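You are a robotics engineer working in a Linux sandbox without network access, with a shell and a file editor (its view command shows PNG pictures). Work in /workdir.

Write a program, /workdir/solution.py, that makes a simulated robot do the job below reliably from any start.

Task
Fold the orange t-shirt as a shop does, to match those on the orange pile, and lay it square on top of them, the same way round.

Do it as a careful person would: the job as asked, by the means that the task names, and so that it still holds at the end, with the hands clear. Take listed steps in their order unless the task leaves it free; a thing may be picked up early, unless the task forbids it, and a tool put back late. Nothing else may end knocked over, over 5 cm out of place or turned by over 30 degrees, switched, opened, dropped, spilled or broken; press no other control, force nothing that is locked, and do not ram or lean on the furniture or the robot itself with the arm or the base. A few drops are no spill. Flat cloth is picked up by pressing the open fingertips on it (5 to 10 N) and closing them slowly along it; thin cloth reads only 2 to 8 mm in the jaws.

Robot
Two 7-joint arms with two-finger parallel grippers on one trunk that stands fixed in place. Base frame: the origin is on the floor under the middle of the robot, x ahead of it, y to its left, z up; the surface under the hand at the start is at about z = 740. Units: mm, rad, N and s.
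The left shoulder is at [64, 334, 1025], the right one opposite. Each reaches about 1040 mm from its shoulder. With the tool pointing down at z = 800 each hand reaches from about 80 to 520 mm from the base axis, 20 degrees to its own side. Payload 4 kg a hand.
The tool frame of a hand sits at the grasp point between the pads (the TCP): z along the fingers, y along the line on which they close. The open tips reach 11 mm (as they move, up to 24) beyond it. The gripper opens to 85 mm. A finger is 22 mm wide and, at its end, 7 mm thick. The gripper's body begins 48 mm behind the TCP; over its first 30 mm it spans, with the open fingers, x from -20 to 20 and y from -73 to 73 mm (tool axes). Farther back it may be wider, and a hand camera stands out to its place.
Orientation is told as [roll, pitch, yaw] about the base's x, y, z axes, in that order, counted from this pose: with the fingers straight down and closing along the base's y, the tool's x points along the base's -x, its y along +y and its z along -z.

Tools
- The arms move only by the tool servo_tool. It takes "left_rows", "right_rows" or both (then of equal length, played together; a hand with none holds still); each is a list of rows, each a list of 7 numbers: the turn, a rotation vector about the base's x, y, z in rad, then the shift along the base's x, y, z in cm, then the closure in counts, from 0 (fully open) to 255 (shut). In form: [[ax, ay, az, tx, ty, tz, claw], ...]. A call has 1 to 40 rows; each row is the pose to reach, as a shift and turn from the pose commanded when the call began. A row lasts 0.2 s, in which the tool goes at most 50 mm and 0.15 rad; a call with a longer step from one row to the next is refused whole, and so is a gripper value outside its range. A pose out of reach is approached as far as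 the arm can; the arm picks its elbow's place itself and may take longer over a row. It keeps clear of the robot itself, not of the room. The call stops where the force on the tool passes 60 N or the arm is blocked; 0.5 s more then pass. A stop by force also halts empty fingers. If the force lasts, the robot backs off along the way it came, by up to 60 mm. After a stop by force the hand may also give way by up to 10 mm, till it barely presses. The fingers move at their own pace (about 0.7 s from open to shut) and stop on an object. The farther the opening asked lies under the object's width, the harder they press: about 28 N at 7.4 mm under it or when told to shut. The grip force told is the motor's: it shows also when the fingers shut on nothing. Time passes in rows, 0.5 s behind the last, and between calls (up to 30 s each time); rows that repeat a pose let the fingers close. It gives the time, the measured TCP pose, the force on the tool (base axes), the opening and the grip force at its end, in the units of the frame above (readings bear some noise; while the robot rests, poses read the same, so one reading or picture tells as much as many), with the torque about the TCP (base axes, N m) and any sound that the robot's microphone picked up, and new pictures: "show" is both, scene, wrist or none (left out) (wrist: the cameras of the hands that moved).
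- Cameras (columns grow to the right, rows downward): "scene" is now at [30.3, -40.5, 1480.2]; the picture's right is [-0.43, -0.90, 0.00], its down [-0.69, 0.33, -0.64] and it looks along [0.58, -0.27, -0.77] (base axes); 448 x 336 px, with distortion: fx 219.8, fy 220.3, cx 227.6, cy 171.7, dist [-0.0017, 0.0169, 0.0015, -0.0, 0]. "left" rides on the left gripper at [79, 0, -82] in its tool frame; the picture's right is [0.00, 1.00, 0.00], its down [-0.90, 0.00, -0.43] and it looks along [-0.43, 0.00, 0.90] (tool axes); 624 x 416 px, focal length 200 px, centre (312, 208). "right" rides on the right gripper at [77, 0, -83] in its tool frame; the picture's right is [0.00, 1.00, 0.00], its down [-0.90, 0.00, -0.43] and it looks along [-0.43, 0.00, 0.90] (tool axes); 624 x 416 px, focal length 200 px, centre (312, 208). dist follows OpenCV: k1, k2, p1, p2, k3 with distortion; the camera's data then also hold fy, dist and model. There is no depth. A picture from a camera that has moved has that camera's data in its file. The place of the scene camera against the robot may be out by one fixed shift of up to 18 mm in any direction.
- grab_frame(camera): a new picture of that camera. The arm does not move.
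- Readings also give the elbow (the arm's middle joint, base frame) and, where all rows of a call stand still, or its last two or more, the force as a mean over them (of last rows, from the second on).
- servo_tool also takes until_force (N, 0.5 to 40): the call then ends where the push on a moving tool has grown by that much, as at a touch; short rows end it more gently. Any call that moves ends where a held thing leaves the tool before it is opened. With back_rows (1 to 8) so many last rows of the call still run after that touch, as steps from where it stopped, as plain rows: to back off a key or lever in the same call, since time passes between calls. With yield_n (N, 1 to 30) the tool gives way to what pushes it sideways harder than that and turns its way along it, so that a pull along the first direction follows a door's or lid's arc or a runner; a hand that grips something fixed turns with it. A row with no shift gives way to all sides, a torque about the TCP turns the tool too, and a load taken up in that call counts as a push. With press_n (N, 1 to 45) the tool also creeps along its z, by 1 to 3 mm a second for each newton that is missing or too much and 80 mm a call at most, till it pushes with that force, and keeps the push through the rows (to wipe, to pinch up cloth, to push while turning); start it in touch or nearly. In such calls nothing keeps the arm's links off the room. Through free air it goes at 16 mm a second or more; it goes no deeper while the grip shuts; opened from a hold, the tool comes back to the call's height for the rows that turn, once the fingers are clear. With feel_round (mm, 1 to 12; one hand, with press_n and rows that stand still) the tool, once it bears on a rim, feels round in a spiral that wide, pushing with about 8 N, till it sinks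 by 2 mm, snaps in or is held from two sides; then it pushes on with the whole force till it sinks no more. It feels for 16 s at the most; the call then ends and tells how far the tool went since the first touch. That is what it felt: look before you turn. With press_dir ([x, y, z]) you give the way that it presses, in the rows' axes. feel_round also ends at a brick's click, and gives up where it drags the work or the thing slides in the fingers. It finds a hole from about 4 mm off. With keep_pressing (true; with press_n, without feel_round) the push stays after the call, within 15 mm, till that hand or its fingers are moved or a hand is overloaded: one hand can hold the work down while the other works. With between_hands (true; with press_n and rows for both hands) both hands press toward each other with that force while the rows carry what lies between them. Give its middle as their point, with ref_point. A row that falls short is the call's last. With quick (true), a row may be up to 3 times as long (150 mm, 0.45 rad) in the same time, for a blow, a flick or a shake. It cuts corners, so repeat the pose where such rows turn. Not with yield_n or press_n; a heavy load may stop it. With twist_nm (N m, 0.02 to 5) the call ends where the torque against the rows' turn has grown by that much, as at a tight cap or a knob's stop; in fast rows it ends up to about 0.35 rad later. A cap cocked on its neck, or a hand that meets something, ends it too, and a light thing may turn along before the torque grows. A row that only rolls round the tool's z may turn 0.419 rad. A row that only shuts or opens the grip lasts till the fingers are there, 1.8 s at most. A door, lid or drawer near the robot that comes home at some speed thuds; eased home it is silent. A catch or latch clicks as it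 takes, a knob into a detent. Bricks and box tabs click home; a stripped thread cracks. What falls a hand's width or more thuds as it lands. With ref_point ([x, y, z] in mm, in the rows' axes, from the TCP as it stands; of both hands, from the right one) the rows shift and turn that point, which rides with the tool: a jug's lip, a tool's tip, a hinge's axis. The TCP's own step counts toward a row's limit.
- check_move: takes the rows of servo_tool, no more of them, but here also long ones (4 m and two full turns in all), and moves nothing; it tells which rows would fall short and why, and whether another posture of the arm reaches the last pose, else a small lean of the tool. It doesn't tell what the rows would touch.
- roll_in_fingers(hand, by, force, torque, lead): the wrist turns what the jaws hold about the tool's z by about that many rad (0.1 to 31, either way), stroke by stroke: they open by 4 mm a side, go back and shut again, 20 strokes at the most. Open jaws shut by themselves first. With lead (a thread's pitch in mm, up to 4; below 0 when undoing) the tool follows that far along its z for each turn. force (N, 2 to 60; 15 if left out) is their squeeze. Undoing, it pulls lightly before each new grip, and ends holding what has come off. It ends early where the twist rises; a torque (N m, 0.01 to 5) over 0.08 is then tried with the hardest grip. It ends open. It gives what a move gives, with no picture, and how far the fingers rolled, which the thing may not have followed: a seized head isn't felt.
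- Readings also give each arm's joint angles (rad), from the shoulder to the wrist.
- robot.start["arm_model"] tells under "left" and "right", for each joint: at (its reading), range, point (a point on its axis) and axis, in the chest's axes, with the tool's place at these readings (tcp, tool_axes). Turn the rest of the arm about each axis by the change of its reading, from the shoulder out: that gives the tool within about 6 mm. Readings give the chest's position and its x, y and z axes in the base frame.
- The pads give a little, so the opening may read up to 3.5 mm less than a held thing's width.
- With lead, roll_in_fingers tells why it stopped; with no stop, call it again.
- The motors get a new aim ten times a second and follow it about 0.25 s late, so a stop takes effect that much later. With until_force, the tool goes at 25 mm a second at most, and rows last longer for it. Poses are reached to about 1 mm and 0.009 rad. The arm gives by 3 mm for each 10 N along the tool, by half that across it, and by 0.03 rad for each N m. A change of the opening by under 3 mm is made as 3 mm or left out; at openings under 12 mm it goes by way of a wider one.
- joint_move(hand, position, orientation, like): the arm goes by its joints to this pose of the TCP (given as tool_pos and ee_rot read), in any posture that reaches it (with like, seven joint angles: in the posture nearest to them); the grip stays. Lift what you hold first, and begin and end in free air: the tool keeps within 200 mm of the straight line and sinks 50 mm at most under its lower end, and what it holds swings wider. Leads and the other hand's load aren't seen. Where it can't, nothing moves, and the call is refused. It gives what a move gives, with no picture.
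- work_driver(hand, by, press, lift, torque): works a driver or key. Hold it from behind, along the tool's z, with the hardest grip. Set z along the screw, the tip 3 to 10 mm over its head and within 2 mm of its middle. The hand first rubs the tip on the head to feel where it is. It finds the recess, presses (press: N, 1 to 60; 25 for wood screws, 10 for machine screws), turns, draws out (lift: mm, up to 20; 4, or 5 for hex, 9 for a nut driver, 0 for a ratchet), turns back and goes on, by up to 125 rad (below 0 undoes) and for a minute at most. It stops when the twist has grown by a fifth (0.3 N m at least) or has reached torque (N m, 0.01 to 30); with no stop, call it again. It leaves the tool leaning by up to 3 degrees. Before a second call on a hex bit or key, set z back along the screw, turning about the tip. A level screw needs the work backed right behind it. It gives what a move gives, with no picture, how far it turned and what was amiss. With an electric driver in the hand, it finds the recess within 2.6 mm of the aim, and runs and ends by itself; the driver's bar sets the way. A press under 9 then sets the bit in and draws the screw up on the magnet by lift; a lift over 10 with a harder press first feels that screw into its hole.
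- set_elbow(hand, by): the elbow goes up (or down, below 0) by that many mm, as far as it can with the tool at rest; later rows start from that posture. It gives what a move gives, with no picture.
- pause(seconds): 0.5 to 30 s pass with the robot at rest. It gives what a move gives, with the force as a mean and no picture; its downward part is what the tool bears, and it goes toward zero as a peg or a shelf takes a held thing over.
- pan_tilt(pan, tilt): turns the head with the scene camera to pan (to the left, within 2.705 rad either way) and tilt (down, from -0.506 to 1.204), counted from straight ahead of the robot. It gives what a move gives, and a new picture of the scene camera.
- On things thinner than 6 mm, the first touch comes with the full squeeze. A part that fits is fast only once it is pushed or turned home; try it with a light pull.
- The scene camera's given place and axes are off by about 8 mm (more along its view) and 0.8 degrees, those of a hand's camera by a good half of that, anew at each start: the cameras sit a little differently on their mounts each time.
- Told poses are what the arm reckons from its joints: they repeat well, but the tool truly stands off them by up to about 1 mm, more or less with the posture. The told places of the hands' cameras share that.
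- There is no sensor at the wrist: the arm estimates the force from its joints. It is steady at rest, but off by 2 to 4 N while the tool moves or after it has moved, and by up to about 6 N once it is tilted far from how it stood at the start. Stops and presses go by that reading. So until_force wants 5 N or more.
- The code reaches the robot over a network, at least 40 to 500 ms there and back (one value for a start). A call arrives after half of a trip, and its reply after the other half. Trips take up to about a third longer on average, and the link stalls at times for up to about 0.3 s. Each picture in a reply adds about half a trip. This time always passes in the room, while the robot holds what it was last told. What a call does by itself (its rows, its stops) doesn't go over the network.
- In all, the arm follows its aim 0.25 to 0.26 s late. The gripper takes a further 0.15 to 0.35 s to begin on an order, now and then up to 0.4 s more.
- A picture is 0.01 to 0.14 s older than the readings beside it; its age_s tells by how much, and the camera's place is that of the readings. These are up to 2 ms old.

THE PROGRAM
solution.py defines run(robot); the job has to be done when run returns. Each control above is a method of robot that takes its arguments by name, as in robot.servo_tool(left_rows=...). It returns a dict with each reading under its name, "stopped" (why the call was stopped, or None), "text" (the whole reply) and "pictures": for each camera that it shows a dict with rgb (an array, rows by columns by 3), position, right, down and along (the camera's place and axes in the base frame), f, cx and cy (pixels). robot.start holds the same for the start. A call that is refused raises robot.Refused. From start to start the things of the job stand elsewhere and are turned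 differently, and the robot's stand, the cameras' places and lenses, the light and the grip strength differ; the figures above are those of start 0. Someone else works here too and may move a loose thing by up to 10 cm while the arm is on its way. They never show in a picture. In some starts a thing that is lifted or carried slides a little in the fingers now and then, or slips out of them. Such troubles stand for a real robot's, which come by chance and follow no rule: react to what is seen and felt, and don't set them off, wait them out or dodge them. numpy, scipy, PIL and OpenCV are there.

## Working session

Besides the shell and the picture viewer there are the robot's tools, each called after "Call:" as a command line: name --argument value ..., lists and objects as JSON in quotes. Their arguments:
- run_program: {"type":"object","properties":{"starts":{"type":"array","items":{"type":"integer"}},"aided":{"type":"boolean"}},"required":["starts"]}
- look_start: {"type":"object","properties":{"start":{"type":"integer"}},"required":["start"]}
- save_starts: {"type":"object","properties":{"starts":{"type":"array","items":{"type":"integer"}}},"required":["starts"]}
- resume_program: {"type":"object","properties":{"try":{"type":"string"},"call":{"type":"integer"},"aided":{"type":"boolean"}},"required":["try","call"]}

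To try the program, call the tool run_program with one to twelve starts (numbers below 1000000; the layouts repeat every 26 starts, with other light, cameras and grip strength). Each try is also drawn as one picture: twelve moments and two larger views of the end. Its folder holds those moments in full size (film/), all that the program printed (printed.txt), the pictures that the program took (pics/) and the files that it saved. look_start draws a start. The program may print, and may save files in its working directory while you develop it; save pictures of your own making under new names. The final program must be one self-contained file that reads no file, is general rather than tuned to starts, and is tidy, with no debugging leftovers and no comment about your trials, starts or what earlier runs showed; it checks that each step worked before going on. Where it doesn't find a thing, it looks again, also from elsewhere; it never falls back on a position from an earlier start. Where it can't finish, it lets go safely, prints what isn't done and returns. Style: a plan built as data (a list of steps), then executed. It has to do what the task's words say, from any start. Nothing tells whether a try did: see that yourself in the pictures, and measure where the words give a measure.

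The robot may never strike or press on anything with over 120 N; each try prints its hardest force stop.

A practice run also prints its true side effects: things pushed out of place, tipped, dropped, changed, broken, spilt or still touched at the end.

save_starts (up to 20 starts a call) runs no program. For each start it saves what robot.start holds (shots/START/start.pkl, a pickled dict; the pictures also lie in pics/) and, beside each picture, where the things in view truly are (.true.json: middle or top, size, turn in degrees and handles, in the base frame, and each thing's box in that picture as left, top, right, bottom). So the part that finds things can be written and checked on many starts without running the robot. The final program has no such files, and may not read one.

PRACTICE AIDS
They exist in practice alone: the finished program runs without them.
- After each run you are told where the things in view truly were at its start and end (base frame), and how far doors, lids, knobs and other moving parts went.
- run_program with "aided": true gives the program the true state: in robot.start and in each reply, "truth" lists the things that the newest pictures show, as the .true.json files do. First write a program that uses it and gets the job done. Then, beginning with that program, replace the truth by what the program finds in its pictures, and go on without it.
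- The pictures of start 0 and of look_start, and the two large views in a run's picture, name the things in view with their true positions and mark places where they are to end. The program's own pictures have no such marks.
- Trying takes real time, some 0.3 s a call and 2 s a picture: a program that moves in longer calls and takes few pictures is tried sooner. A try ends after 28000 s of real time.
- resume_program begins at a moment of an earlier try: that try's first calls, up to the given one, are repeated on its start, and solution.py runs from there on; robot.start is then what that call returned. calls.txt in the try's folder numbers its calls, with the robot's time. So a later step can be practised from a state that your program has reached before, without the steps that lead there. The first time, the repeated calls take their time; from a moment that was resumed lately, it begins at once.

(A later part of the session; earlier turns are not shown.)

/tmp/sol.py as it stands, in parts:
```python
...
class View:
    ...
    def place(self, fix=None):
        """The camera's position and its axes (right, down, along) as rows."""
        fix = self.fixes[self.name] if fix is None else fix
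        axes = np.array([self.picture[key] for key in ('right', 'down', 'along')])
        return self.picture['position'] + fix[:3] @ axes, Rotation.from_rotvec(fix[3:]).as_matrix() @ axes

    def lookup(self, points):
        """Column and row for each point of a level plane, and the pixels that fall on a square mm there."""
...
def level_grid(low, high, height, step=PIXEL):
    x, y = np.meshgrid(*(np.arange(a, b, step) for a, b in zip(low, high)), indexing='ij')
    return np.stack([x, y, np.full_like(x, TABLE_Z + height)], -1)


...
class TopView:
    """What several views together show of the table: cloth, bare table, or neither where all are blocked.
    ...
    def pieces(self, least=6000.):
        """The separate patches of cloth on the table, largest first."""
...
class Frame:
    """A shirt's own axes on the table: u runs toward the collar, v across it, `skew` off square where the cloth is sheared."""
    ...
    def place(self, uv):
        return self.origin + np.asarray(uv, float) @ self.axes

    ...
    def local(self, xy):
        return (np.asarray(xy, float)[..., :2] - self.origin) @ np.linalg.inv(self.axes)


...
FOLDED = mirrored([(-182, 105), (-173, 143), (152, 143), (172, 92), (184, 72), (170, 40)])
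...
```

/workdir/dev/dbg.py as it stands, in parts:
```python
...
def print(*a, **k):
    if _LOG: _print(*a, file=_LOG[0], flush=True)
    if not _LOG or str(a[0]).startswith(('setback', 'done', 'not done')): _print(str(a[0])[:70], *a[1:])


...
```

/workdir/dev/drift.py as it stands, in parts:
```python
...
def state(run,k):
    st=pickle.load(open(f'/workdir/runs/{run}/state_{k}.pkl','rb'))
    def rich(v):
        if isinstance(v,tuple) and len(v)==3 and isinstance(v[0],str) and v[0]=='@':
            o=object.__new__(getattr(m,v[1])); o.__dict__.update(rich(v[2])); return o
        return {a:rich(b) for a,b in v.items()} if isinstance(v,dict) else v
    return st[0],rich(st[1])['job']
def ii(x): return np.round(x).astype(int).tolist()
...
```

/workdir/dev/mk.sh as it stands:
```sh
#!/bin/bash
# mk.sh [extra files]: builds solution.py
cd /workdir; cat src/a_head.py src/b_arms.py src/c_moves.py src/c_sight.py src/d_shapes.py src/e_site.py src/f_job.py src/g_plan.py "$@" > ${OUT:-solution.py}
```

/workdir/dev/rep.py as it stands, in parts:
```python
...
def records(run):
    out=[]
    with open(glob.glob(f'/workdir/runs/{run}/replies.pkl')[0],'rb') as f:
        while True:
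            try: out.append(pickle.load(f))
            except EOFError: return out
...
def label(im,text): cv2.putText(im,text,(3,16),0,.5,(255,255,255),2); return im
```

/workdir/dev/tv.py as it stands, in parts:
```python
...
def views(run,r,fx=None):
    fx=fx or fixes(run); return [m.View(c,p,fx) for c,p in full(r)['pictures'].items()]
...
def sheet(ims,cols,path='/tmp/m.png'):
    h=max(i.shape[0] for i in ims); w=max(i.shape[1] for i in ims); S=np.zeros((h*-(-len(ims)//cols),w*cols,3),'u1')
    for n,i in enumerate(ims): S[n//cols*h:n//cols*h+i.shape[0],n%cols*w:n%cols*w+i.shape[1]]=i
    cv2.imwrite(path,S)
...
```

Call:
run_program --starts '[104,105,106,107,108,109,110,111,112,113,114,115]' --aided false

```text
start 104: the program ran to its end; ended at 302 s after 87 calls; force stops 0; side effects: none; picture: runs/030_start104/film.png
truly, at the start (base frame, mm): orange t-shirt middle [545.0, -279.0, 781.0], its own corners (two of the hem, then the upper outer ends) [[420.0, -209.0, 742.0], [549.0, -261.0, 741.0], [446.0, -337.0, 743.0], [492.0, -188.0, 741.0]], the middle of its top edge [681.0, -315.0, 749.0], 13% lying open
truly, at the end (base frame, mm): orange t-shirt middle [443.0, -765.0, 791.0], its own corners (two of the hem, then the upper outer ends) [[546.0, -747.0, 788.0], [544.0, -809.0, 784.0], [508.0, -877.0, 804.0], [504.0, -662.0, 810.0]], the middle of its top edge [640.0, -765.0, 780.0], 31% lying open; folded orange t-shirt middle [455.0, -758.0, 769.0], turned -92.0 degrees; folded orange t-shirt middle [467.0, -763.0, 749.0], turned -92.0 degrees
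done

start 105: the program ran to its end; ended at 317 s after 91 calls; force stops 0; side effects: none; picture: runs/030_start105/film.png
truly, at the start (base frame, mm): orange t-shirt middle [539.0, -140.0, 781.0], its own corners (two of the hem, then the upper outer ends) [[408.0, -84.0, 742.0], [541.0, -122.0, 741.0], [446.0, -208.0, 743.0], [478.0, -55.0, 741.0]], the middle of its top edge [678.0, -162.0, 749.0], 13% lying open; folded orange t-shirt middle [466.0, -662.0, 769.0], turned -89.0 degrees; folded orange t-shirt middle [472.0, -658.0, 749.0], turned -91.0 degrees
truly, at the end (base frame, mm): orange t-shirt middle [448.0, -680.0, 791.0], its own corners (two of the hem, then the upper outer ends) [[550.0, -657.0, 787.0], [559.0, -734.0, 785.0], [499.0, -806.0, 783.0], [443.0, -663.0, 802.0]], the middle of its top edge [654.0, -651.0, 781.0], 31% lying open; folded orange t-shirt middle [466.0, -660.0, 769.0], turned -92.0 degrees; folded orange t-shirt middle [473.0, -662.0, 749.0], turned -91.0 degrees
setback: the edge in the hands is rolled up
done

start 106: the program ran to its end; ended at 276 s after 81 calls; force stops 0; side effects: none; picture: runs/030_start106/film.png
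truly, at the start (base frame, mm): orange t-shirt middle [518.0, -369.0, 781.0], its own corners (two of the hem, then the upper outer ends) [[411.0, -274.0, 742.0], [526.0, -352.0, 741.0], [408.0, -404.0, 743.0], [486.0, -268.0, 741.0]], the middle of its top edge [642.0, -433.0, 749.0], 13% lying open; folded orange t-shirt middle [516.0, -763.0, 769.0], turned -89.0 degrees; folded orange t-shirt middle [522.0, -758.0, 749.0], turned -91.0 degrees
truly, at the end (base frame, mm): orange t-shirt middle [493.0, -769.0, 791.0], its own corners (two of the hem, then the upper outer ends) [[595.0, -766.0, 785.0], [593.0, -807.0, 786.0], [509.0, -810.0, 788.0], [553.0, -662.0, 812.0]], the middle of its top edge [694.0, -762.0, 781.0], 30% lying open; folded orange t-shirt middle [531.0, -760.0, 769.0], turned -91.0 degrees; folded orange t-shirt middle [533.0, -763.0, 749.0], turned -91.0 degrees
done

start 107: the program ran to its end; ended at 362 s after 97 calls; force stops 0; side effects: none; picture: runs/030_start107/film.png
truly, at the start (base frame, mm): orange t-shirt middle [611.0, -128.0, 781.0], its own corners (two of the hem, then the upper outer ends) [[469.0, -143.0, 742.0], [604.0, -111.0, 741.0], [564.0, -233.0, 743.0], [516.0, -84.0, 741.0]], the middle of its top edge [743.0, -79.0, 749.0], 13% lying open; folded orange t-shirt middle [616.0, -613.0, 769.0], turned -89.0 degrees; folded orange t-shirt middle [622.0, -608.0, 749.0], turned -91.0 degrees
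truly, at the end (base frame, mm): orange t-shirt middle [603.0, -616.0, 792.0], its own corners (two of the hem, then the upper outer ends) [[694.0, -589.0, 789.0], [714.0, -650.0, 785.0], [643.0, -666.0, 788.0], [634.0, -546.0, 803.0]], the middle of its top edge [798.0, -622.0, 781.0], 30% lying open; folded orange t-shirt middle [615.0, -609.0, 769.0], turned -90.0 degrees; folded orange t-shirt middle [619.0, -613.0, 749.0], turned -91.0 degrees
done

start 108: the program ran to its end; ended at 631 s after 202 calls; force stops 0; side effects: cs pile was pushed out of place; picture: runs/030_start108/film.png
truly, at the start (base frame, mm): orange t-shirt middle [420.0, 573.0, 781.0], its own corners (two of the hem, then the upper outer ends) [[278.0, 563.0, 742.0], [414.0, 590.0, 741.0], [369.0, 470.0, 743.0], [327.0, 620.0, 741.0]], the middle of its top edge [554.0, 617.0, 749.0], 13% lying open; folded orange t-shirt middle [417.0, 88.0, 769.0], turned -89.0 degrees; folded orange t-shirt middle [422.0, 92.0, 749.0], turned -91.0 degrees
truly, at the end (base frame, mm): orange t-shirt middle [688.0, 496.0, 747.0], its own corners (two of the hem, then the upper outer ends) [[502.0, 160.0, 742.0], [853.0, 134.0, 748.0], [831.0, 709.0, 753.0], [417.0, 641.0, 741.0]], the middle of its top edge [705.0, 787.0, 742.0], 80% lying open
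setback: the left hand has no cloth in it
setback: the right hand has no cloth in it
setback: the right hand fell short of its place

start 109: the program ran to its end; ended at 270 s after 84 calls; force stops 0; side effects: none; picture: runs/030_start109/film.png
truly, at the start (base frame, mm): orange t-shirt middle [593.0, -156.0, 781.0], its own corners (two of the hem, then the upper outer ends) [[472.0, -80.0, 742.0], [597.0, -138.0, 741.0], [490.0, -209.0, 743.0], [545.0, -62.0, 741.0]], the middle of its top edge [726.0, -199.0, 749.0], 13% lying open; folded orange t-shirt middle [516.0, -663.0, 769.0], turned -89.0 degrees; folded orange t-shirt middle [522.0, -658.0, 749.0], turned -91.0 degrees
truly, at the end (base frame, mm): orange t-shirt middle [500.0, -664.0, 792.0], its own corners (two of the hem, then the upper outer ends) [[608.0, -663.0, 788.0], [609.0, -690.0, 795.0], [533.0, -668.0, 797.0], [518.0, -624.0, 796.0]], the middle of its top edge [690.0, -658.0, 781.0], 30% lying open; folded orange t-shirt middle [525.0, -658.0, 769.0], turned -91.0 degrees; folded orange t-shirt middle [531.0, -662.0, 749.0], turned -91.0 degrees
done

start 110: the program ran to its end; ended at 627 s after 198 calls; force stops 0; side effects: cs pile was pushed out of place; cs tee is still touched; picture: runs/030_start110/film.png
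truly, at the start (base frame, mm): orange t-shirt middle [645.0, 393.0, 781.0], its own corners (two of the hem, then the upper outer ends) [[517.0, 455.0, 742.0], [648.0, 411.0, 741.0], [550.0, 328.0, 743.0], [587.0, 481.0, 741.0]], the middle of its top edge [783.0, 365.0, 749.0], 13% lying open; folded orange t-shirt middle [566.0, -63.0, 769.0], turned -89.0 degrees; folded orange t-shirt middle [572.0, -58.0, 749.0], turned -91.0 degrees
truly, at the end (base frame, mm): orange t-shirt middle [688.0, 244.0, 747.0], its own corners (two of the hem, then the upper outer ends) [[547.0, 593.0, 764.0], [831.0, 580.0, 757.0], [798.0, 30.0, 751.0], [570.0, 91.0, 755.0]], the middle of its top edge [691.0, -59.0, 742.0], 71% lying open; folded orange t-shirt middle [572.0, -266.0, 749.0], turned -91.0 degrees; folded orange t-shirt middle [566.0, -269.0, 769.0], turned -89.0 degrees
setback: the right hand fell short of its place
setback: the right hand fell short of its place

start 111: the program ran to its end; ended at 268 s after 83 calls; force stops 0; side effects: none; picture: runs/030_start111/film.png
truly, at the start (base frame, mm): orange t-shirt middle [449.0, 61.0, 781.0], its own corners (two of the hem, then the upper outer ends) [[309.0, 87.0, 742.0], [447.0, 79.0, 741.0], [374.0, -27.0, 743.0], [370.0, 130.0, 741.0]], the middle of its top edge [589.0, 70.0, 749.0], 13% lying open; folded orange t-shirt middle [466.0, -462.0, 769.0], turned -89.0 degrees; folded orange t-shirt middle [472.0, -458.0, 749.0], turned -91.0 degrees
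truly, at the end (base frame, mm): orange t-shirt middle [441.0, -457.0, 791.0], its own corners (two of the hem, then the upper outer ends) [[528.0, -473.0, 785.0], [542.0, -519.0, 787.0], [478.0, -441.0, 791.0], [523.0, -391.0, 808.0]], the middle of its top edge [632.0, -482.0, 781.0], 30% lying open; folded orange t-shirt middle [467.0, -459.0, 769.0], turned -91.0 degrees; folded orange t-shirt middle [472.0, -462.0, 749.0], turned -91.0 degrees
done

start 112: the program ran to its end; ended at 272 s after 86 calls; force stops 0; side effects: none; picture: runs/030_start112/film.png
truly, at the start (base frame, mm): orange t-shirt middle [489.0, 350.0, 781.0], its own corners (two of the hem, then the upper outer ends) [[349.0, 377.0, 742.0], [487.0, 368.0, 741.0], [413.0, 264.0, 743.0], [411.0, 420.0, 741.0]], the middle of its top edge [629.0, 357.0, 749.0], 13% lying open; folded orange t-shirt middle [416.0, -112.0, 769.0], turned -89.0 degrees; folded orange t-shirt middle [422.0, -108.0, 749.0], turned -91.0 degrees
truly, at the end (base frame, mm): orange t-shirt middle [393.0, -105.0, 793.0], its own corners (two of the hem, then the upper outer ends) [[496.0, -129.0, 788.0], [512.0, -150.0, 788.0], [397.0, -123.0, 787.0], [487.0, -10.0, 808.0]], the middle of its top edge [590.0, -112.0, 781.0], 29% lying open; folded orange t-shirt middle [427.0, -110.0, 769.0], turned -89.0 degrees; folded orange t-shirt middle [431.0, -110.0, 749.0], turned -90.0 degrees
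done

start 113: the program ran to its end; ended at 276 s after 80 calls; force stops 0; side effects: none; picture: runs/030_start113/film.png
truly, at the start (base frame, mm): orange t-shirt middle [540.0, 31.0, 781.0], its own corners (two of the hem, then the upper outer ends) [[403.0, 73.0, 742.0], [540.0, 49.0, 741.0], [455.0, -47.0, 743.0], [469.0, 109.0, 741.0]], the middle of its top edge [680.0, 24.0, 749.0], 13% lying open; folded orange t-shirt middle [466.0, -462.0, 769.0], turned -89.0 degrees
truly, at the end (base frame, mm): orange t-shirt middle [438.0, -465.0, 791.0], its own corners (two of the hem, then the upper outer ends) [[562.0, -476.0, 789.0], [568.0, -509.0, 790.0], [431.0, -515.0, 788.0], [456.0, -464.0, 808.0]], the middle of its top edge [630.0, -461.0, 781.0], 29% lying open; folded orange t-shirt middle [477.0, -458.0, 769.0], turned -92.0 degrees; folded orange t-shirt middle [482.0, -462.0, 749.0], turned -92.0 degrees
done

start 114: the program ran to its end; ended at 619 s after 152 calls; force stops 0; side effects: cs tee is still touched; picture: runs/030_start114/film.png
truly, at the start (base frame, mm): orange t-shirt middle [553.0, -179.0, 781.0], its own corners (two of the hem, then the upper outer ends) [[413.0, -154.0, 742.0], [551.0, -161.0, 741.0], [478.0, -267.0, 743.0], [474.0, -110.0, 741.0]], the middle of its top edge [693.0, -169.0, 749.0], 13% lying open; folded orange t-shirt middle [466.0, -662.0, 769.0], turned -89.0 degrees; folded orange t-shirt middle [472.0, -658.0, 749.0], turned -91.0 degrees
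truly, at the end (base frame, mm): orange t-shirt middle [530.0, 69.0, 1237.0], its own corners (two of the hem, then the upper outer ends) [[528.0, 415.0, 1424.0], [511.0, 406.0, 1071.0], [595.0, -97.0, 950.0], [487.0, -129.0, 1327.0]], the middle of its top edge [589.0, -185.0, 1306.0], 18% lying open
setback: the shoulders are folded in too far
setback: the near corner of the hem is not in sight
setback: the shirt does not lie flat
setback: the shirt is no longer in the hands
setback: the shirt does not lie flat
setback: the shirt is no longer in the hands

start 115: the program ran to its end; ended at 572 s after 191 calls; force stops 0; side effects: none; picture: runs/030_start115/film.png
truly, at the start (base frame, mm): orange t-shirt middle [521.0, 429.0, 781.0], its own corners (two of the hem, then the upper outer ends) [[395.0, 496.0, 742.0], [525.0, 447.0, 741.0], [423.0, 368.0, 743.0], [467.0, 519.0, 741.0]], the middle of its top edge [658.0, 396.0, 749.0], 13% lying open; folded orange t-shirt middle [466.0, -62.0, 769.0], turned -89.0 degrees; folded orange t-shirt middle [472.0, -58.0, 749.0], turned -91.0 degrees
truly, at the end (base frame, mm): orange t-shirt middle [450.0, -58.0, 793.0], its own corners (two of the hem, then the upper outer ends) [[568.0, -17.0, 788.0], [564.0, -105.0, 788.0], [537.0, -145.0, 803.0], [498.0, 43.0, 807.0]], the middle of its top edge [634.0, -40.0, 781.0], 29% lying open; folded orange t-shirt middle [474.0, -59.0, 769.0], turned -89.0 degrees; folded orange t-shirt middle [478.0, -58.0, 749.0], turned -90.0 degrees
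setback: the folded shirt is not the size of those on the pile
setback: the sides are not folded in straight
done
```

```bash
cd /workdir; cat > dev/end.py <<'E'
"""end.py runs: rectified right-wrist view of the last look, in the frame of the pile as the program measured it (or given x,y,yaw)."""
import sys; sys.path.insert(0,'/workdir/dev')
from drift import *
def pic(run,k,f,R,h=56.):
    r=[x for x in R if x[0]==k][0][3]; V=[v for v in views(run,r) if v.name=='right'][0]
    uv=m.level_grid((-230,-190),(230,190),h,1.); c,rr,_=V.lookup(np.dstack([f.place(uv[...,:2]),uv[...,2]])); im=cv2.remap(V.rgb,c,rr,cv2.INTER_CUBIC)
    g=np.log(np.maximum(im[...,0],1)+5); hp=g-cv2.GaussianBlur(g,(0,0),25); im=np.clip(im*np.exp(1.*hp)[...,None],0,255).astype('u1')[...,::-1].copy()
    px=lambda p:tuple(int(x) for x in (np.array(p)+(230,190))[::-1])
    cv2.polylines(im,[np.array([px(p) for p in m.FOLDED.polygon])],True,(255,255,255),1)
    pc=m.TopView([V],f.origin-450,f.origin+450,(h,)).pieces()[0]; uv=f.local(pc.points); print('%-13s'%run,k,'outline',ii(uv.min(0)),ii(uv.max(0)),'size',ii(np.ptp(uv,axis=0)))
    return label(np.ascontiguousarray(im[::-1,::-1]),f'{run} #{k}')
if __name__=='__main__':
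    ims=[]
    for a in sys.argv[1:]:
        run,_,t=a.partition(':'); R=records(run); k=max(x[0] for x in R if x[3].get('pictures'))
        if t: x,y,yaw=map(float,t.split(',')); f=m.Frame(np.array([x,y]),yaw+90)
        else: f=state(run,max(int(re.findall(r'(\d+)\.pkl',p)[0]) for p in glob.glob(f'/workdir/runs/{run}/state_*.pkl')))[1]['pile']
        ims.append(pic(run,k,f,R))
    sheet(ims,5)
E
python dev/end.py 030_start104:455,-758,-92 030_start105:466,-660,-92 030_start106:531,-760,-91 030_start107:615,-609,-90 030_start109:525,-658,-91 030_start111:467,-459,-91 030_start112:427,-110,-89 030_start113:477,-458,-92 030_start115:474,-59,-89; for n in 104 105 106 107 109 111 112 113 115; do echo $n $(grep -E "find_collar|overhang|centre_collar/pinch.*g[0-9]\." runs/030_start$n/log.txt | sed 's/ *\. //; s/.*centre_collar.pinch.* g/TUG g/' | tr '\n' ' '); done
```

```text
030_start104  87 outline [-185, -160] [192, 143] size [377, 303]
030_start105  91 outline [-185, -170] [196, 135] size [381, 305]
030_start106  81 outline [-201, -162] [170, 141] size [371, 302]
030_start107  97 outline [-181, -161] [192, 136] size [373, 297]
030_start109  84 outline [-197, -158] [180, 138] size [377, 296]
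030_start111  83 outline [-197, -157] [182, 152] size [379, 309]
030_start112  86 outline [-201, -154] [172, 149] size [373, 304]
030_start113  80 outline [-202, -155] [163, 144] size [364, 299]
030_start115  191 outline [-193, -145] [175, 151] size [368, 297]
104 overhang [16, 18] find_collar ([170, -21] 1.01) TUG g5.3 find_collar ([175, -9] 0.988) overhang [14, 12]
105 overhang [5, 23] find_collar ([176, -8] 1.02) find_collar ([184, -9] 1.01) overhang [5, 23]
106 overhang [18, 16] find_collar ([145, 1] 1.33) find_collar ([145, 1] 1.3) overhang [18, 15]
107 overhang [4, 14] find_collar ([189, -11] 1) find_collar ([189, -12] 1) overhang [4, 14]
109 overhang [12, 6] find_collar ([161, 6] 1.11) find_collar ([161, 2] 1.14) overhang [12, 7]
111 overhang [12, 12] find_collar ([166, -12] 0.955) find_collar ([166, -11] 0.957) overhang [12, 12]
112 overhang [18, 9] find_collar ([148, -1] 1.32) find_collar ([148, -1] 1.32) overhang [18, 9]
113 overhang [17, 8] find_collar ([135, 4] 1.41) find_collar ([135, 4] 1.38) overhang [17, 6]
115 overhang [19, 12] find_collar ([154, -40] 1.16) TUG g7.2 find_collar ([191, 16] 1.06) overhang [11, 5]
```

View /tmp/m.png

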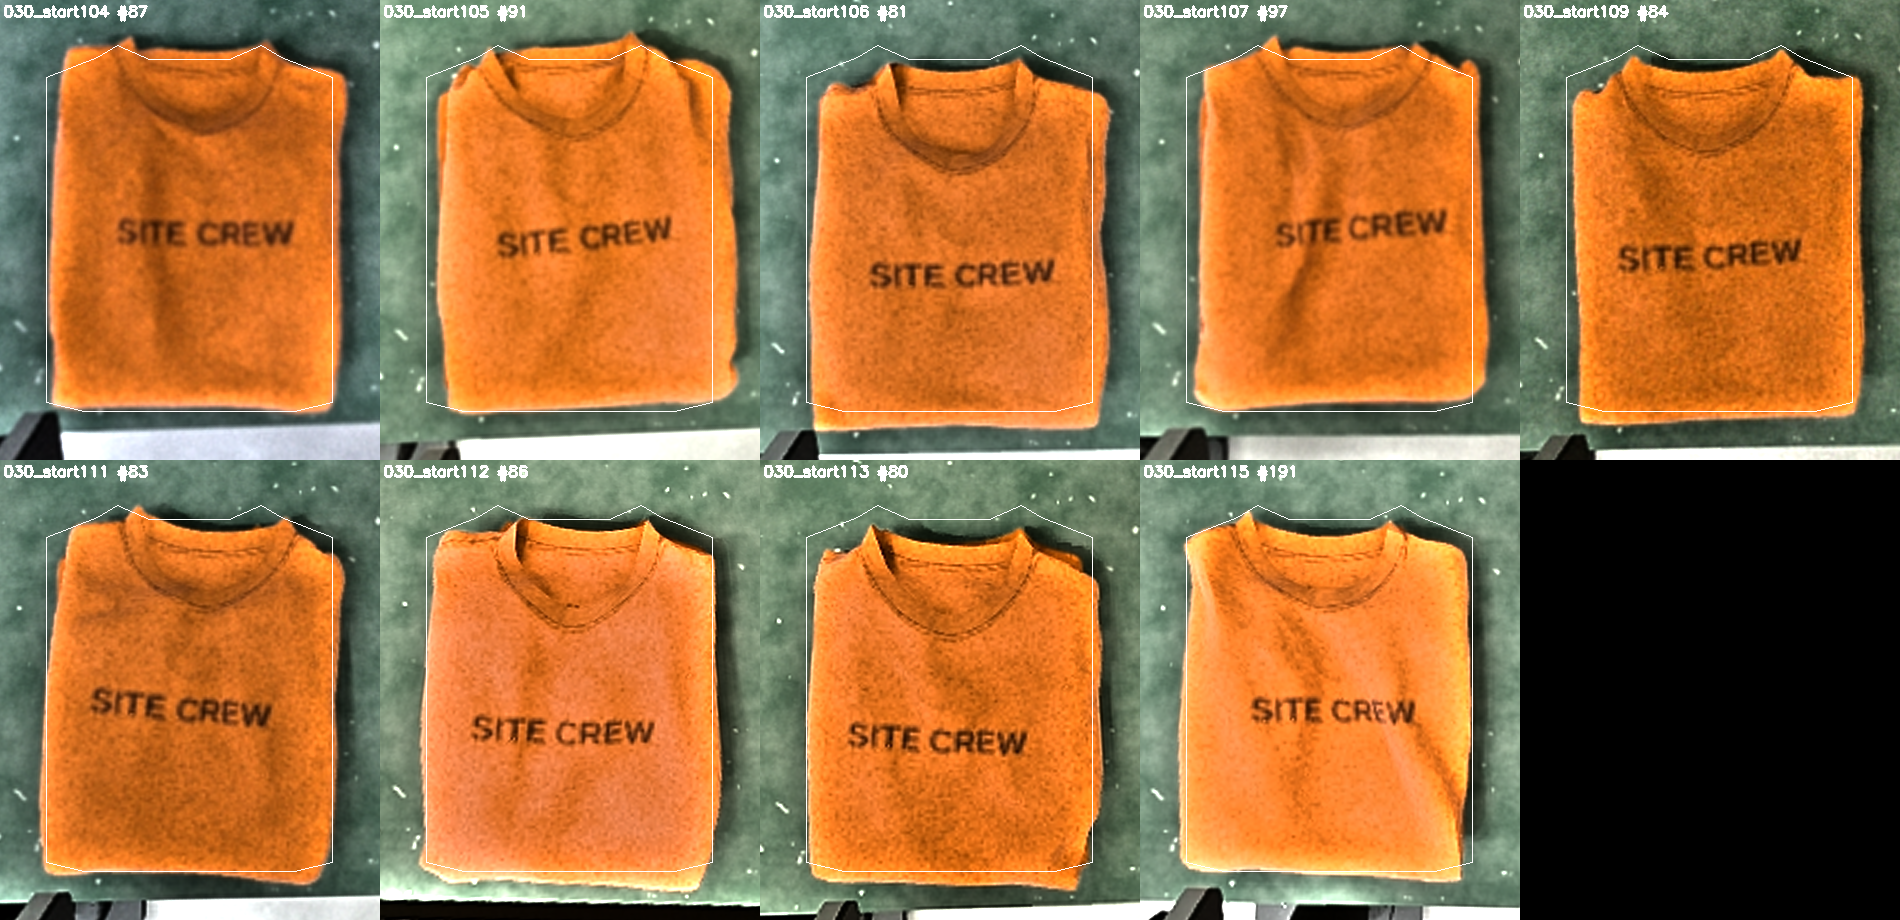

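```bash
cd /workdir; for n in 108 110; do echo "=== $n"; grep -B7 -A1 "^setback" runs/030_start$n/log.txt | cut -c1-210; done
```

```text
=== 108
      . find_pile True Fr(415,-122,-0.1)
      . choose_hold None 
 16 [  72| 52.6] hang/pinch                  l[388, 458, 842] F1 g46.4  
 17 [ 149| 56.1] hang/pinch                  l[408, 471, 788] F1 g0.0  
 18 [ 175| 57.5] hang/pinch                  l[393, 462, 840] F2 g57.9  
 19 [ 251| 61.1] hang/pinch                  l[418, 476, 788] F2 g1.3  
 20 [ 272| 62.5] open_out/hang               l[426, 427, 914] F1 g0.0 r[515, -6, 1151] F2 g85.1 STOP stopped in row 2 (left hand): the held thing left the tool; the commanded pose is now the  
setback: the left hand has no cloth in it
 21 [ 283| 64.5] _run_code/let_go            l[426, 427, 914] F2 g40.0 r[515, -6, 1150] F2 g85.1  
--
      . fullness 0.913 
      . fullness 0.365 
      . choose_hold Hold(collar 0.0 merit 30 last=False span 446 ['l[481, 183]', 'r[871, 152]']) 
 88 [2798|275.2] open_out/pinch              l[464, 166, 840] F1 g50.4 r[879, 121, 838] F4 g50.4  
 89 [2803|279.2] pinch/settle               set_elbow r[879, 121, 838] F4 g50.4  
 90 [2864|283.1] open_out/pinch              l[480, 183, 787] F2 g2.9 r[859, 133, 786] F4 g1.6  
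 91 [2928|286.7] lay_toward/lift             l[471, 596, 1424] F4 g2.9 r[583, 167, 1418] F6 g0.0 STOP stopped in row 12 (right hand): the held thing left the tool; the commanded pose is now th 
setback: the right hand has no cloth in it
 92 [2978|289.8] _run_code/let_go            l[553, 603, 824] F2 g2.9 r[557, -20, 1129] F2 g85.1  
--
      SHORT right hand out of reach, approached as far as the arm can: row 1 (row 1: joint 4 at its end (1 is at the shoulder); short by 44.0 mm and 0.052 rad)
172 [4774|540.6] hang/settle                set_elbow l[416, 1145, 1146] F3 g85.1  
      SHORT left hand out of reach, approached as far as the arm can: row 1
173 [4812|544.6] hang/settle                set_elbow r[530, 523, 1376] F7 g3.2  
      SHORT right hand out of reach, approached as far as the arm can: row 1
174 [4827|545.9] open_out/hang               l[416, 1145, 1146] F3 g85.1 r[529, 523, 1377] F7 g3.2  
      SHORT right hand out of reach, approached as far as the arm can: row 1 (row 1: joint 4 at its end (1 is at the shoulder); short by 44.0 mm and 0.052 rad)
setback: the right hand fell short of its place
175 [4880|550.3] _run_code/let_go            l[557, 819, 1130] F2 g85.1 r[556, 199, 823] F0 g3.2  
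=== 110
      SHORT right hand out of reach, approached as far as the arm can: row 1 (row 1: joint 4 at its end (1 is at the shoulder); short by 43.0 mm and 0.035 rad)
 40 [1024|119.4] open_out/hang               l[414, 1003, 1148] F1 g85.1 r[536, 465, 1489] F5 g1.9  
      SHORT right hand out of reach, approached as far as the arm can: row 1 (row 1: joint 4 at its end (1 is at the shoulder); short by 42.0 mm and 0.035 rad)
 41 [1036|120.4] open_out/hang               l[414, 1003, 1148] F1 g85.1 r[535, 466, 1490] F5 g1.9  
      SHORT right hand out of reach, approached as far as the arm can: row 1 (row 1: joint 4 at its end (1 is at the shoulder); short by 42.0 mm and 0.035 rad)
 42 [1046|121.4] open_out/hang               l[415, 1003, 1149] F1 g85.1 r[533, 466, 1492] F6 g1.9  
      SHORT right hand out of reach, approached as far as the arm can: row 1 (row 1: joint 4 at its end (1 is at the shoulder); short by 41.0 mm and 0.035 rad)
setback: the right hand fell short of its place
 43 [1113|125.3] _run_code/let_go            l[556, 676, 1130] F2 g85.1 r[557, 50, 823] F3 g1.9  
--
      SHORT right hand out of reach, approached as far as the arm can: row 1 (row 1: joint 4 at its end (1 is at the shoulder); short by 42.0 mm and 0.035 rad)
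126 [3757|397.0] open_out/hang               l[414, 1003, 1150] F1 g85.1 r[535, 465, 1492] F5 g2.4  
      SHORT right hand out of reach, approached as far as the arm can: row 1 (row 1: joint 4 at its end (1 is at the shoulder); short by 41.0 mm and 0.035 rad)
127 [3769|398.8] open_out/hang               l[415, 1003, 1148] F2 g85.1 r[533, 466, 1494] F5 g2.4  
      SHORT right hand out of reach, approached as far as the arm can: row 1 (row 1: joint 4 at its end (1 is at the shoulder); short by 41.0 mm and 0.035 rad)
128 [3781|400.4] open_out/hang               l[415, 1003, 1148] F2 g85.1 r[532, 466, 1494] F5 g2.4  
      SHORT right hand out of reach, approached as far as the arm can: row 1 (row 1: joint 4 at its end (1 is at the shoulder); short by 40.0 mm and 0.035 rad)
setback: the right hand fell short of its place
129 [3824|405.5] _run_code/let_go            l[557, 675, 1130] F1 g85.1 r[556, 50, 823] F2 g2.4  
```

```bash
cd /workdir; for n in 110 108; do echo "=== $n"; grep -E "choose_hold|^setback|\. hang|== step [3-9]|open_out/look" runs/030_start$n/log.txt | sed 's/ *\. //; s/\[[ 0-9]*|[ 0-9.]*\] open_out.look.*//' | cut -c1-110 | paste -sd' ' | sed 's/ \([0-9]\+\)  *choose/\n#\1 choose/g'; done; python dev/tv.py 030_start110
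```

```text
=== 110
choose_hold None  hang 716  
#27 choose_hold Hold(collar -90.0 merit 12 last=False span 564 ['l[553, 484]', 'r[780, -16]'])  
#34 choose_hold None  setback: the right hand fell short of its place choose_hold None  hang 543  
#58 choose_hold Hold(collar 90.0 merit 7 last=False span 393 ['r[511, 317]', 'l[679, 616]'])  
#68 choose_hold None  hang 706  
#84 choose_hold Hold(collar 90.0 merit 10 last=False span 555 ['r[901, -15]', 'l[490, 324]'])  
#91 choose_hold Hold(collar 90.0 merit 12 last=False span 555 ['r[518, 26]', 'l[473, 538]'])  
#98 choose_hold Hold(collar 90.0 merit 12 last=False span 555 ['r[562, -7]', 'l[472, 516]']) 
#104 choose_hold Hold(collar 0.0 merit 30 last=False span 447 ['l[498, -21]', 'r[890, -1]']) 
#109 choose_hold Hold(collar -90.0 merit 7 last=False span 555 ['l[415, 84]', 'r[916, 105]']) 
#119 choose_hold Hold(collar -90.0 merit 11 last=False span 555 ['l[554, 590]', 'r[406, 100]'])  setback: the right hand fell short of its place choose_hold None  hang 687 
#144 choose_hold Hold(collar -90.0 merit 0 last=False span 587 ['l[885, 652]', 'r[594, 159]']) 
#150 choose_hold Hold(collar -90.0 merit 10 last=False span 478 ['l[411, 497]', 'r[359, 80]']) 
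#156 choose_hold Hold(collar -90.0 merit 2 last=False span 554 ['l[897, 498]', 'r[411, 555]']) 
#162 choose_hold None  hang 644 
#177 choose_hold Hold(collar -90.0 merit 12 last=False span 555 ['l[506, 462]', 'r[732, -16]']) 
#183 choose_hold Hold(collar -90.0 merit 13 last=True span 555 ['l[520, 531]', 'r[467, 29]'])  == step 3 fold in the far side after call 187 == step 4 fold in the near sleeve after call 191 == step 5 fold in the near side after call 195
=== 108
choose_hold None  setback: the left hand has no cloth in it choose_hold None  hang 739  
#37 choose_hold None  hang 660  
#51 choose_hold Hold(collar -90.0 merit 0 last=False span 590 ['l[886, 790]', 'r[749, 231]'])  
#61 choose_hold None  hang 692  
#77 choose_hold Hold(collar 90.0 merit 10 last=False span 572 ['r[880, 119]', 'l[445, 467]'])  
#86 choose_hold Hold(collar 0.0 merit 30 last=False span 446 ['l[481, 183]', 'r[871, 152]'])  setback: the right hand has no cloth in it choose_hold None  hang 649 
#109 choose_hold Hold(collar 0.0 merit 30 last=False span 463 ['l[911, 115]', 'r[532, 263]']) 
#117 choose_hold Hold(collar -90.0 merit 7 last=False span 555 ['l[304, 262]', 'r[809, 265]']) 
#126 choose_hold Hold(collar None merit 0 last=False span 454 ['l[536, 681]', 'r[457, 290]']) 
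#136 choose_hold Hold(collar -90.0 merit 9 last=False span 555 ['l[524, 711]', 'r[554, 182]']) 
#146 choose_hold Hold(collar -90.0 merit 10 last=False span 555 ['l[493, 654]', 'r[611, 140]']) 
#155 choose_hold Hold(collar -90.0 merit 10 last=False span 555 ['l[496, 662]', 'r[621, 149]'])  setback: the right hand fell short of its place choose_hold None  hang 584 
#193 choose_hold Hold(collar 90.0 merit 12 last=False span 555 ['r[862, 121]', 'l[636, 601]'])  202 
```

View /tmp/m.png

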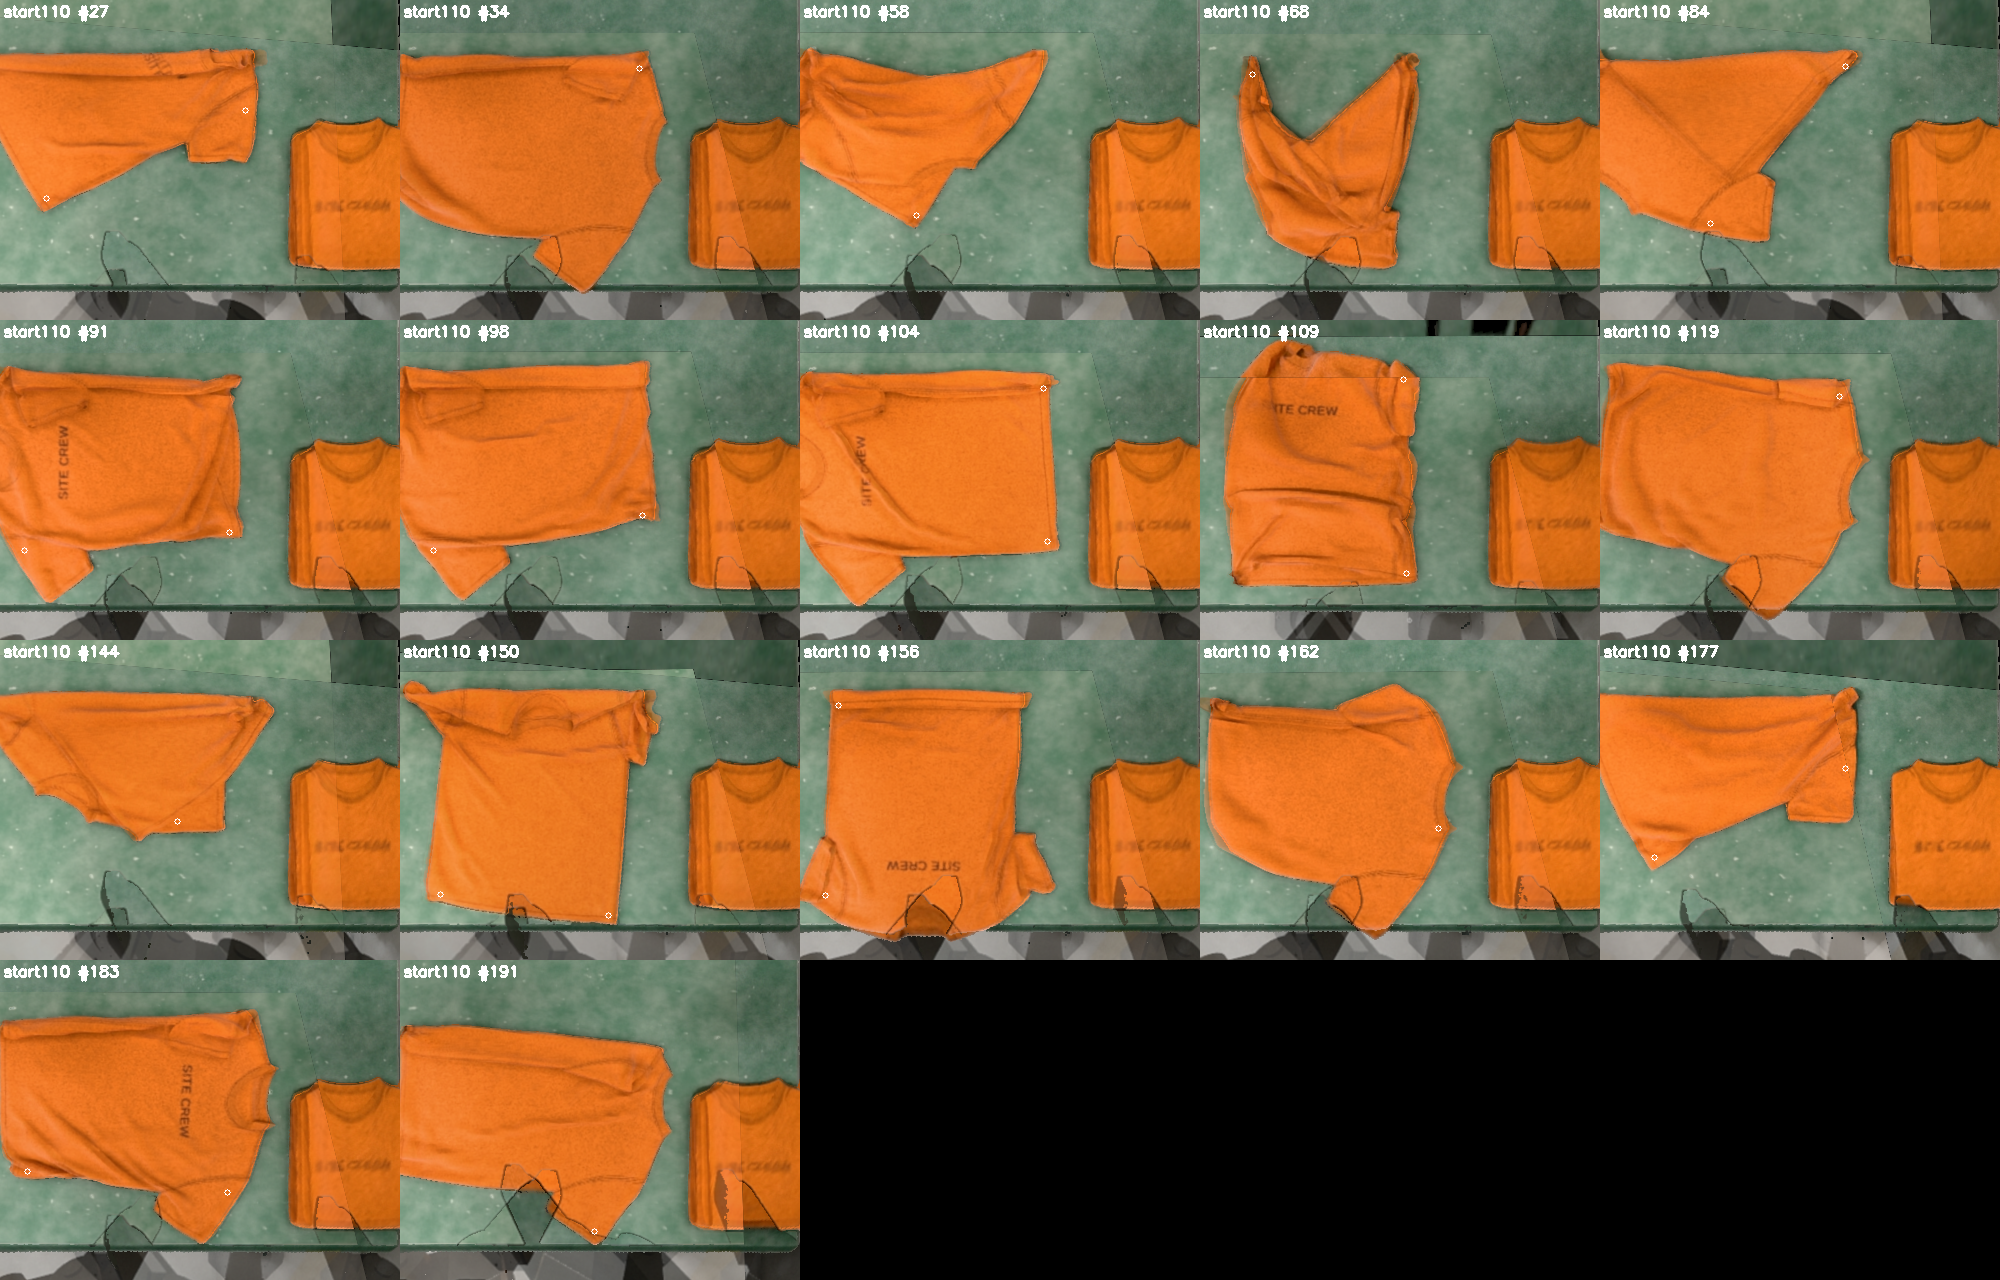

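```bash
cd /workdir; ls; wc -l src/*; ls dev; ls -d */ | head -50
```

```text
dev
pics
runs
shots
solution.py
src
start0
   58 src/a_head.py
  302 src/b_arms.py
   90 src/c_moves.py
  161 src/c_sight.py
  214 src/d_shapes.py
  169 src/e_site.py
  569 src/f_job.py
   59 src/g_plan.py
 1622 total
base.py
chk.py
dbg.py
drift.py
e1.py
e2.py
e3.py
e4.py
e5.py
e5h.py
ed.py
end.py
final.py
go.sh
kin.py
lk.py
looks024.pkl
mk.sh
mock.py
mont.py
mv.py
off.py
old.py
onpile.py
opt1.py
opt2.py
opt3.py
piles.py
prims.py
rect.py
rep.py
stage.py
stk.py
study.py
t1.py
t2.py
top.py
tv.py
twist.py
dev/
pics/
runs/
shots/
src/
start0/
```

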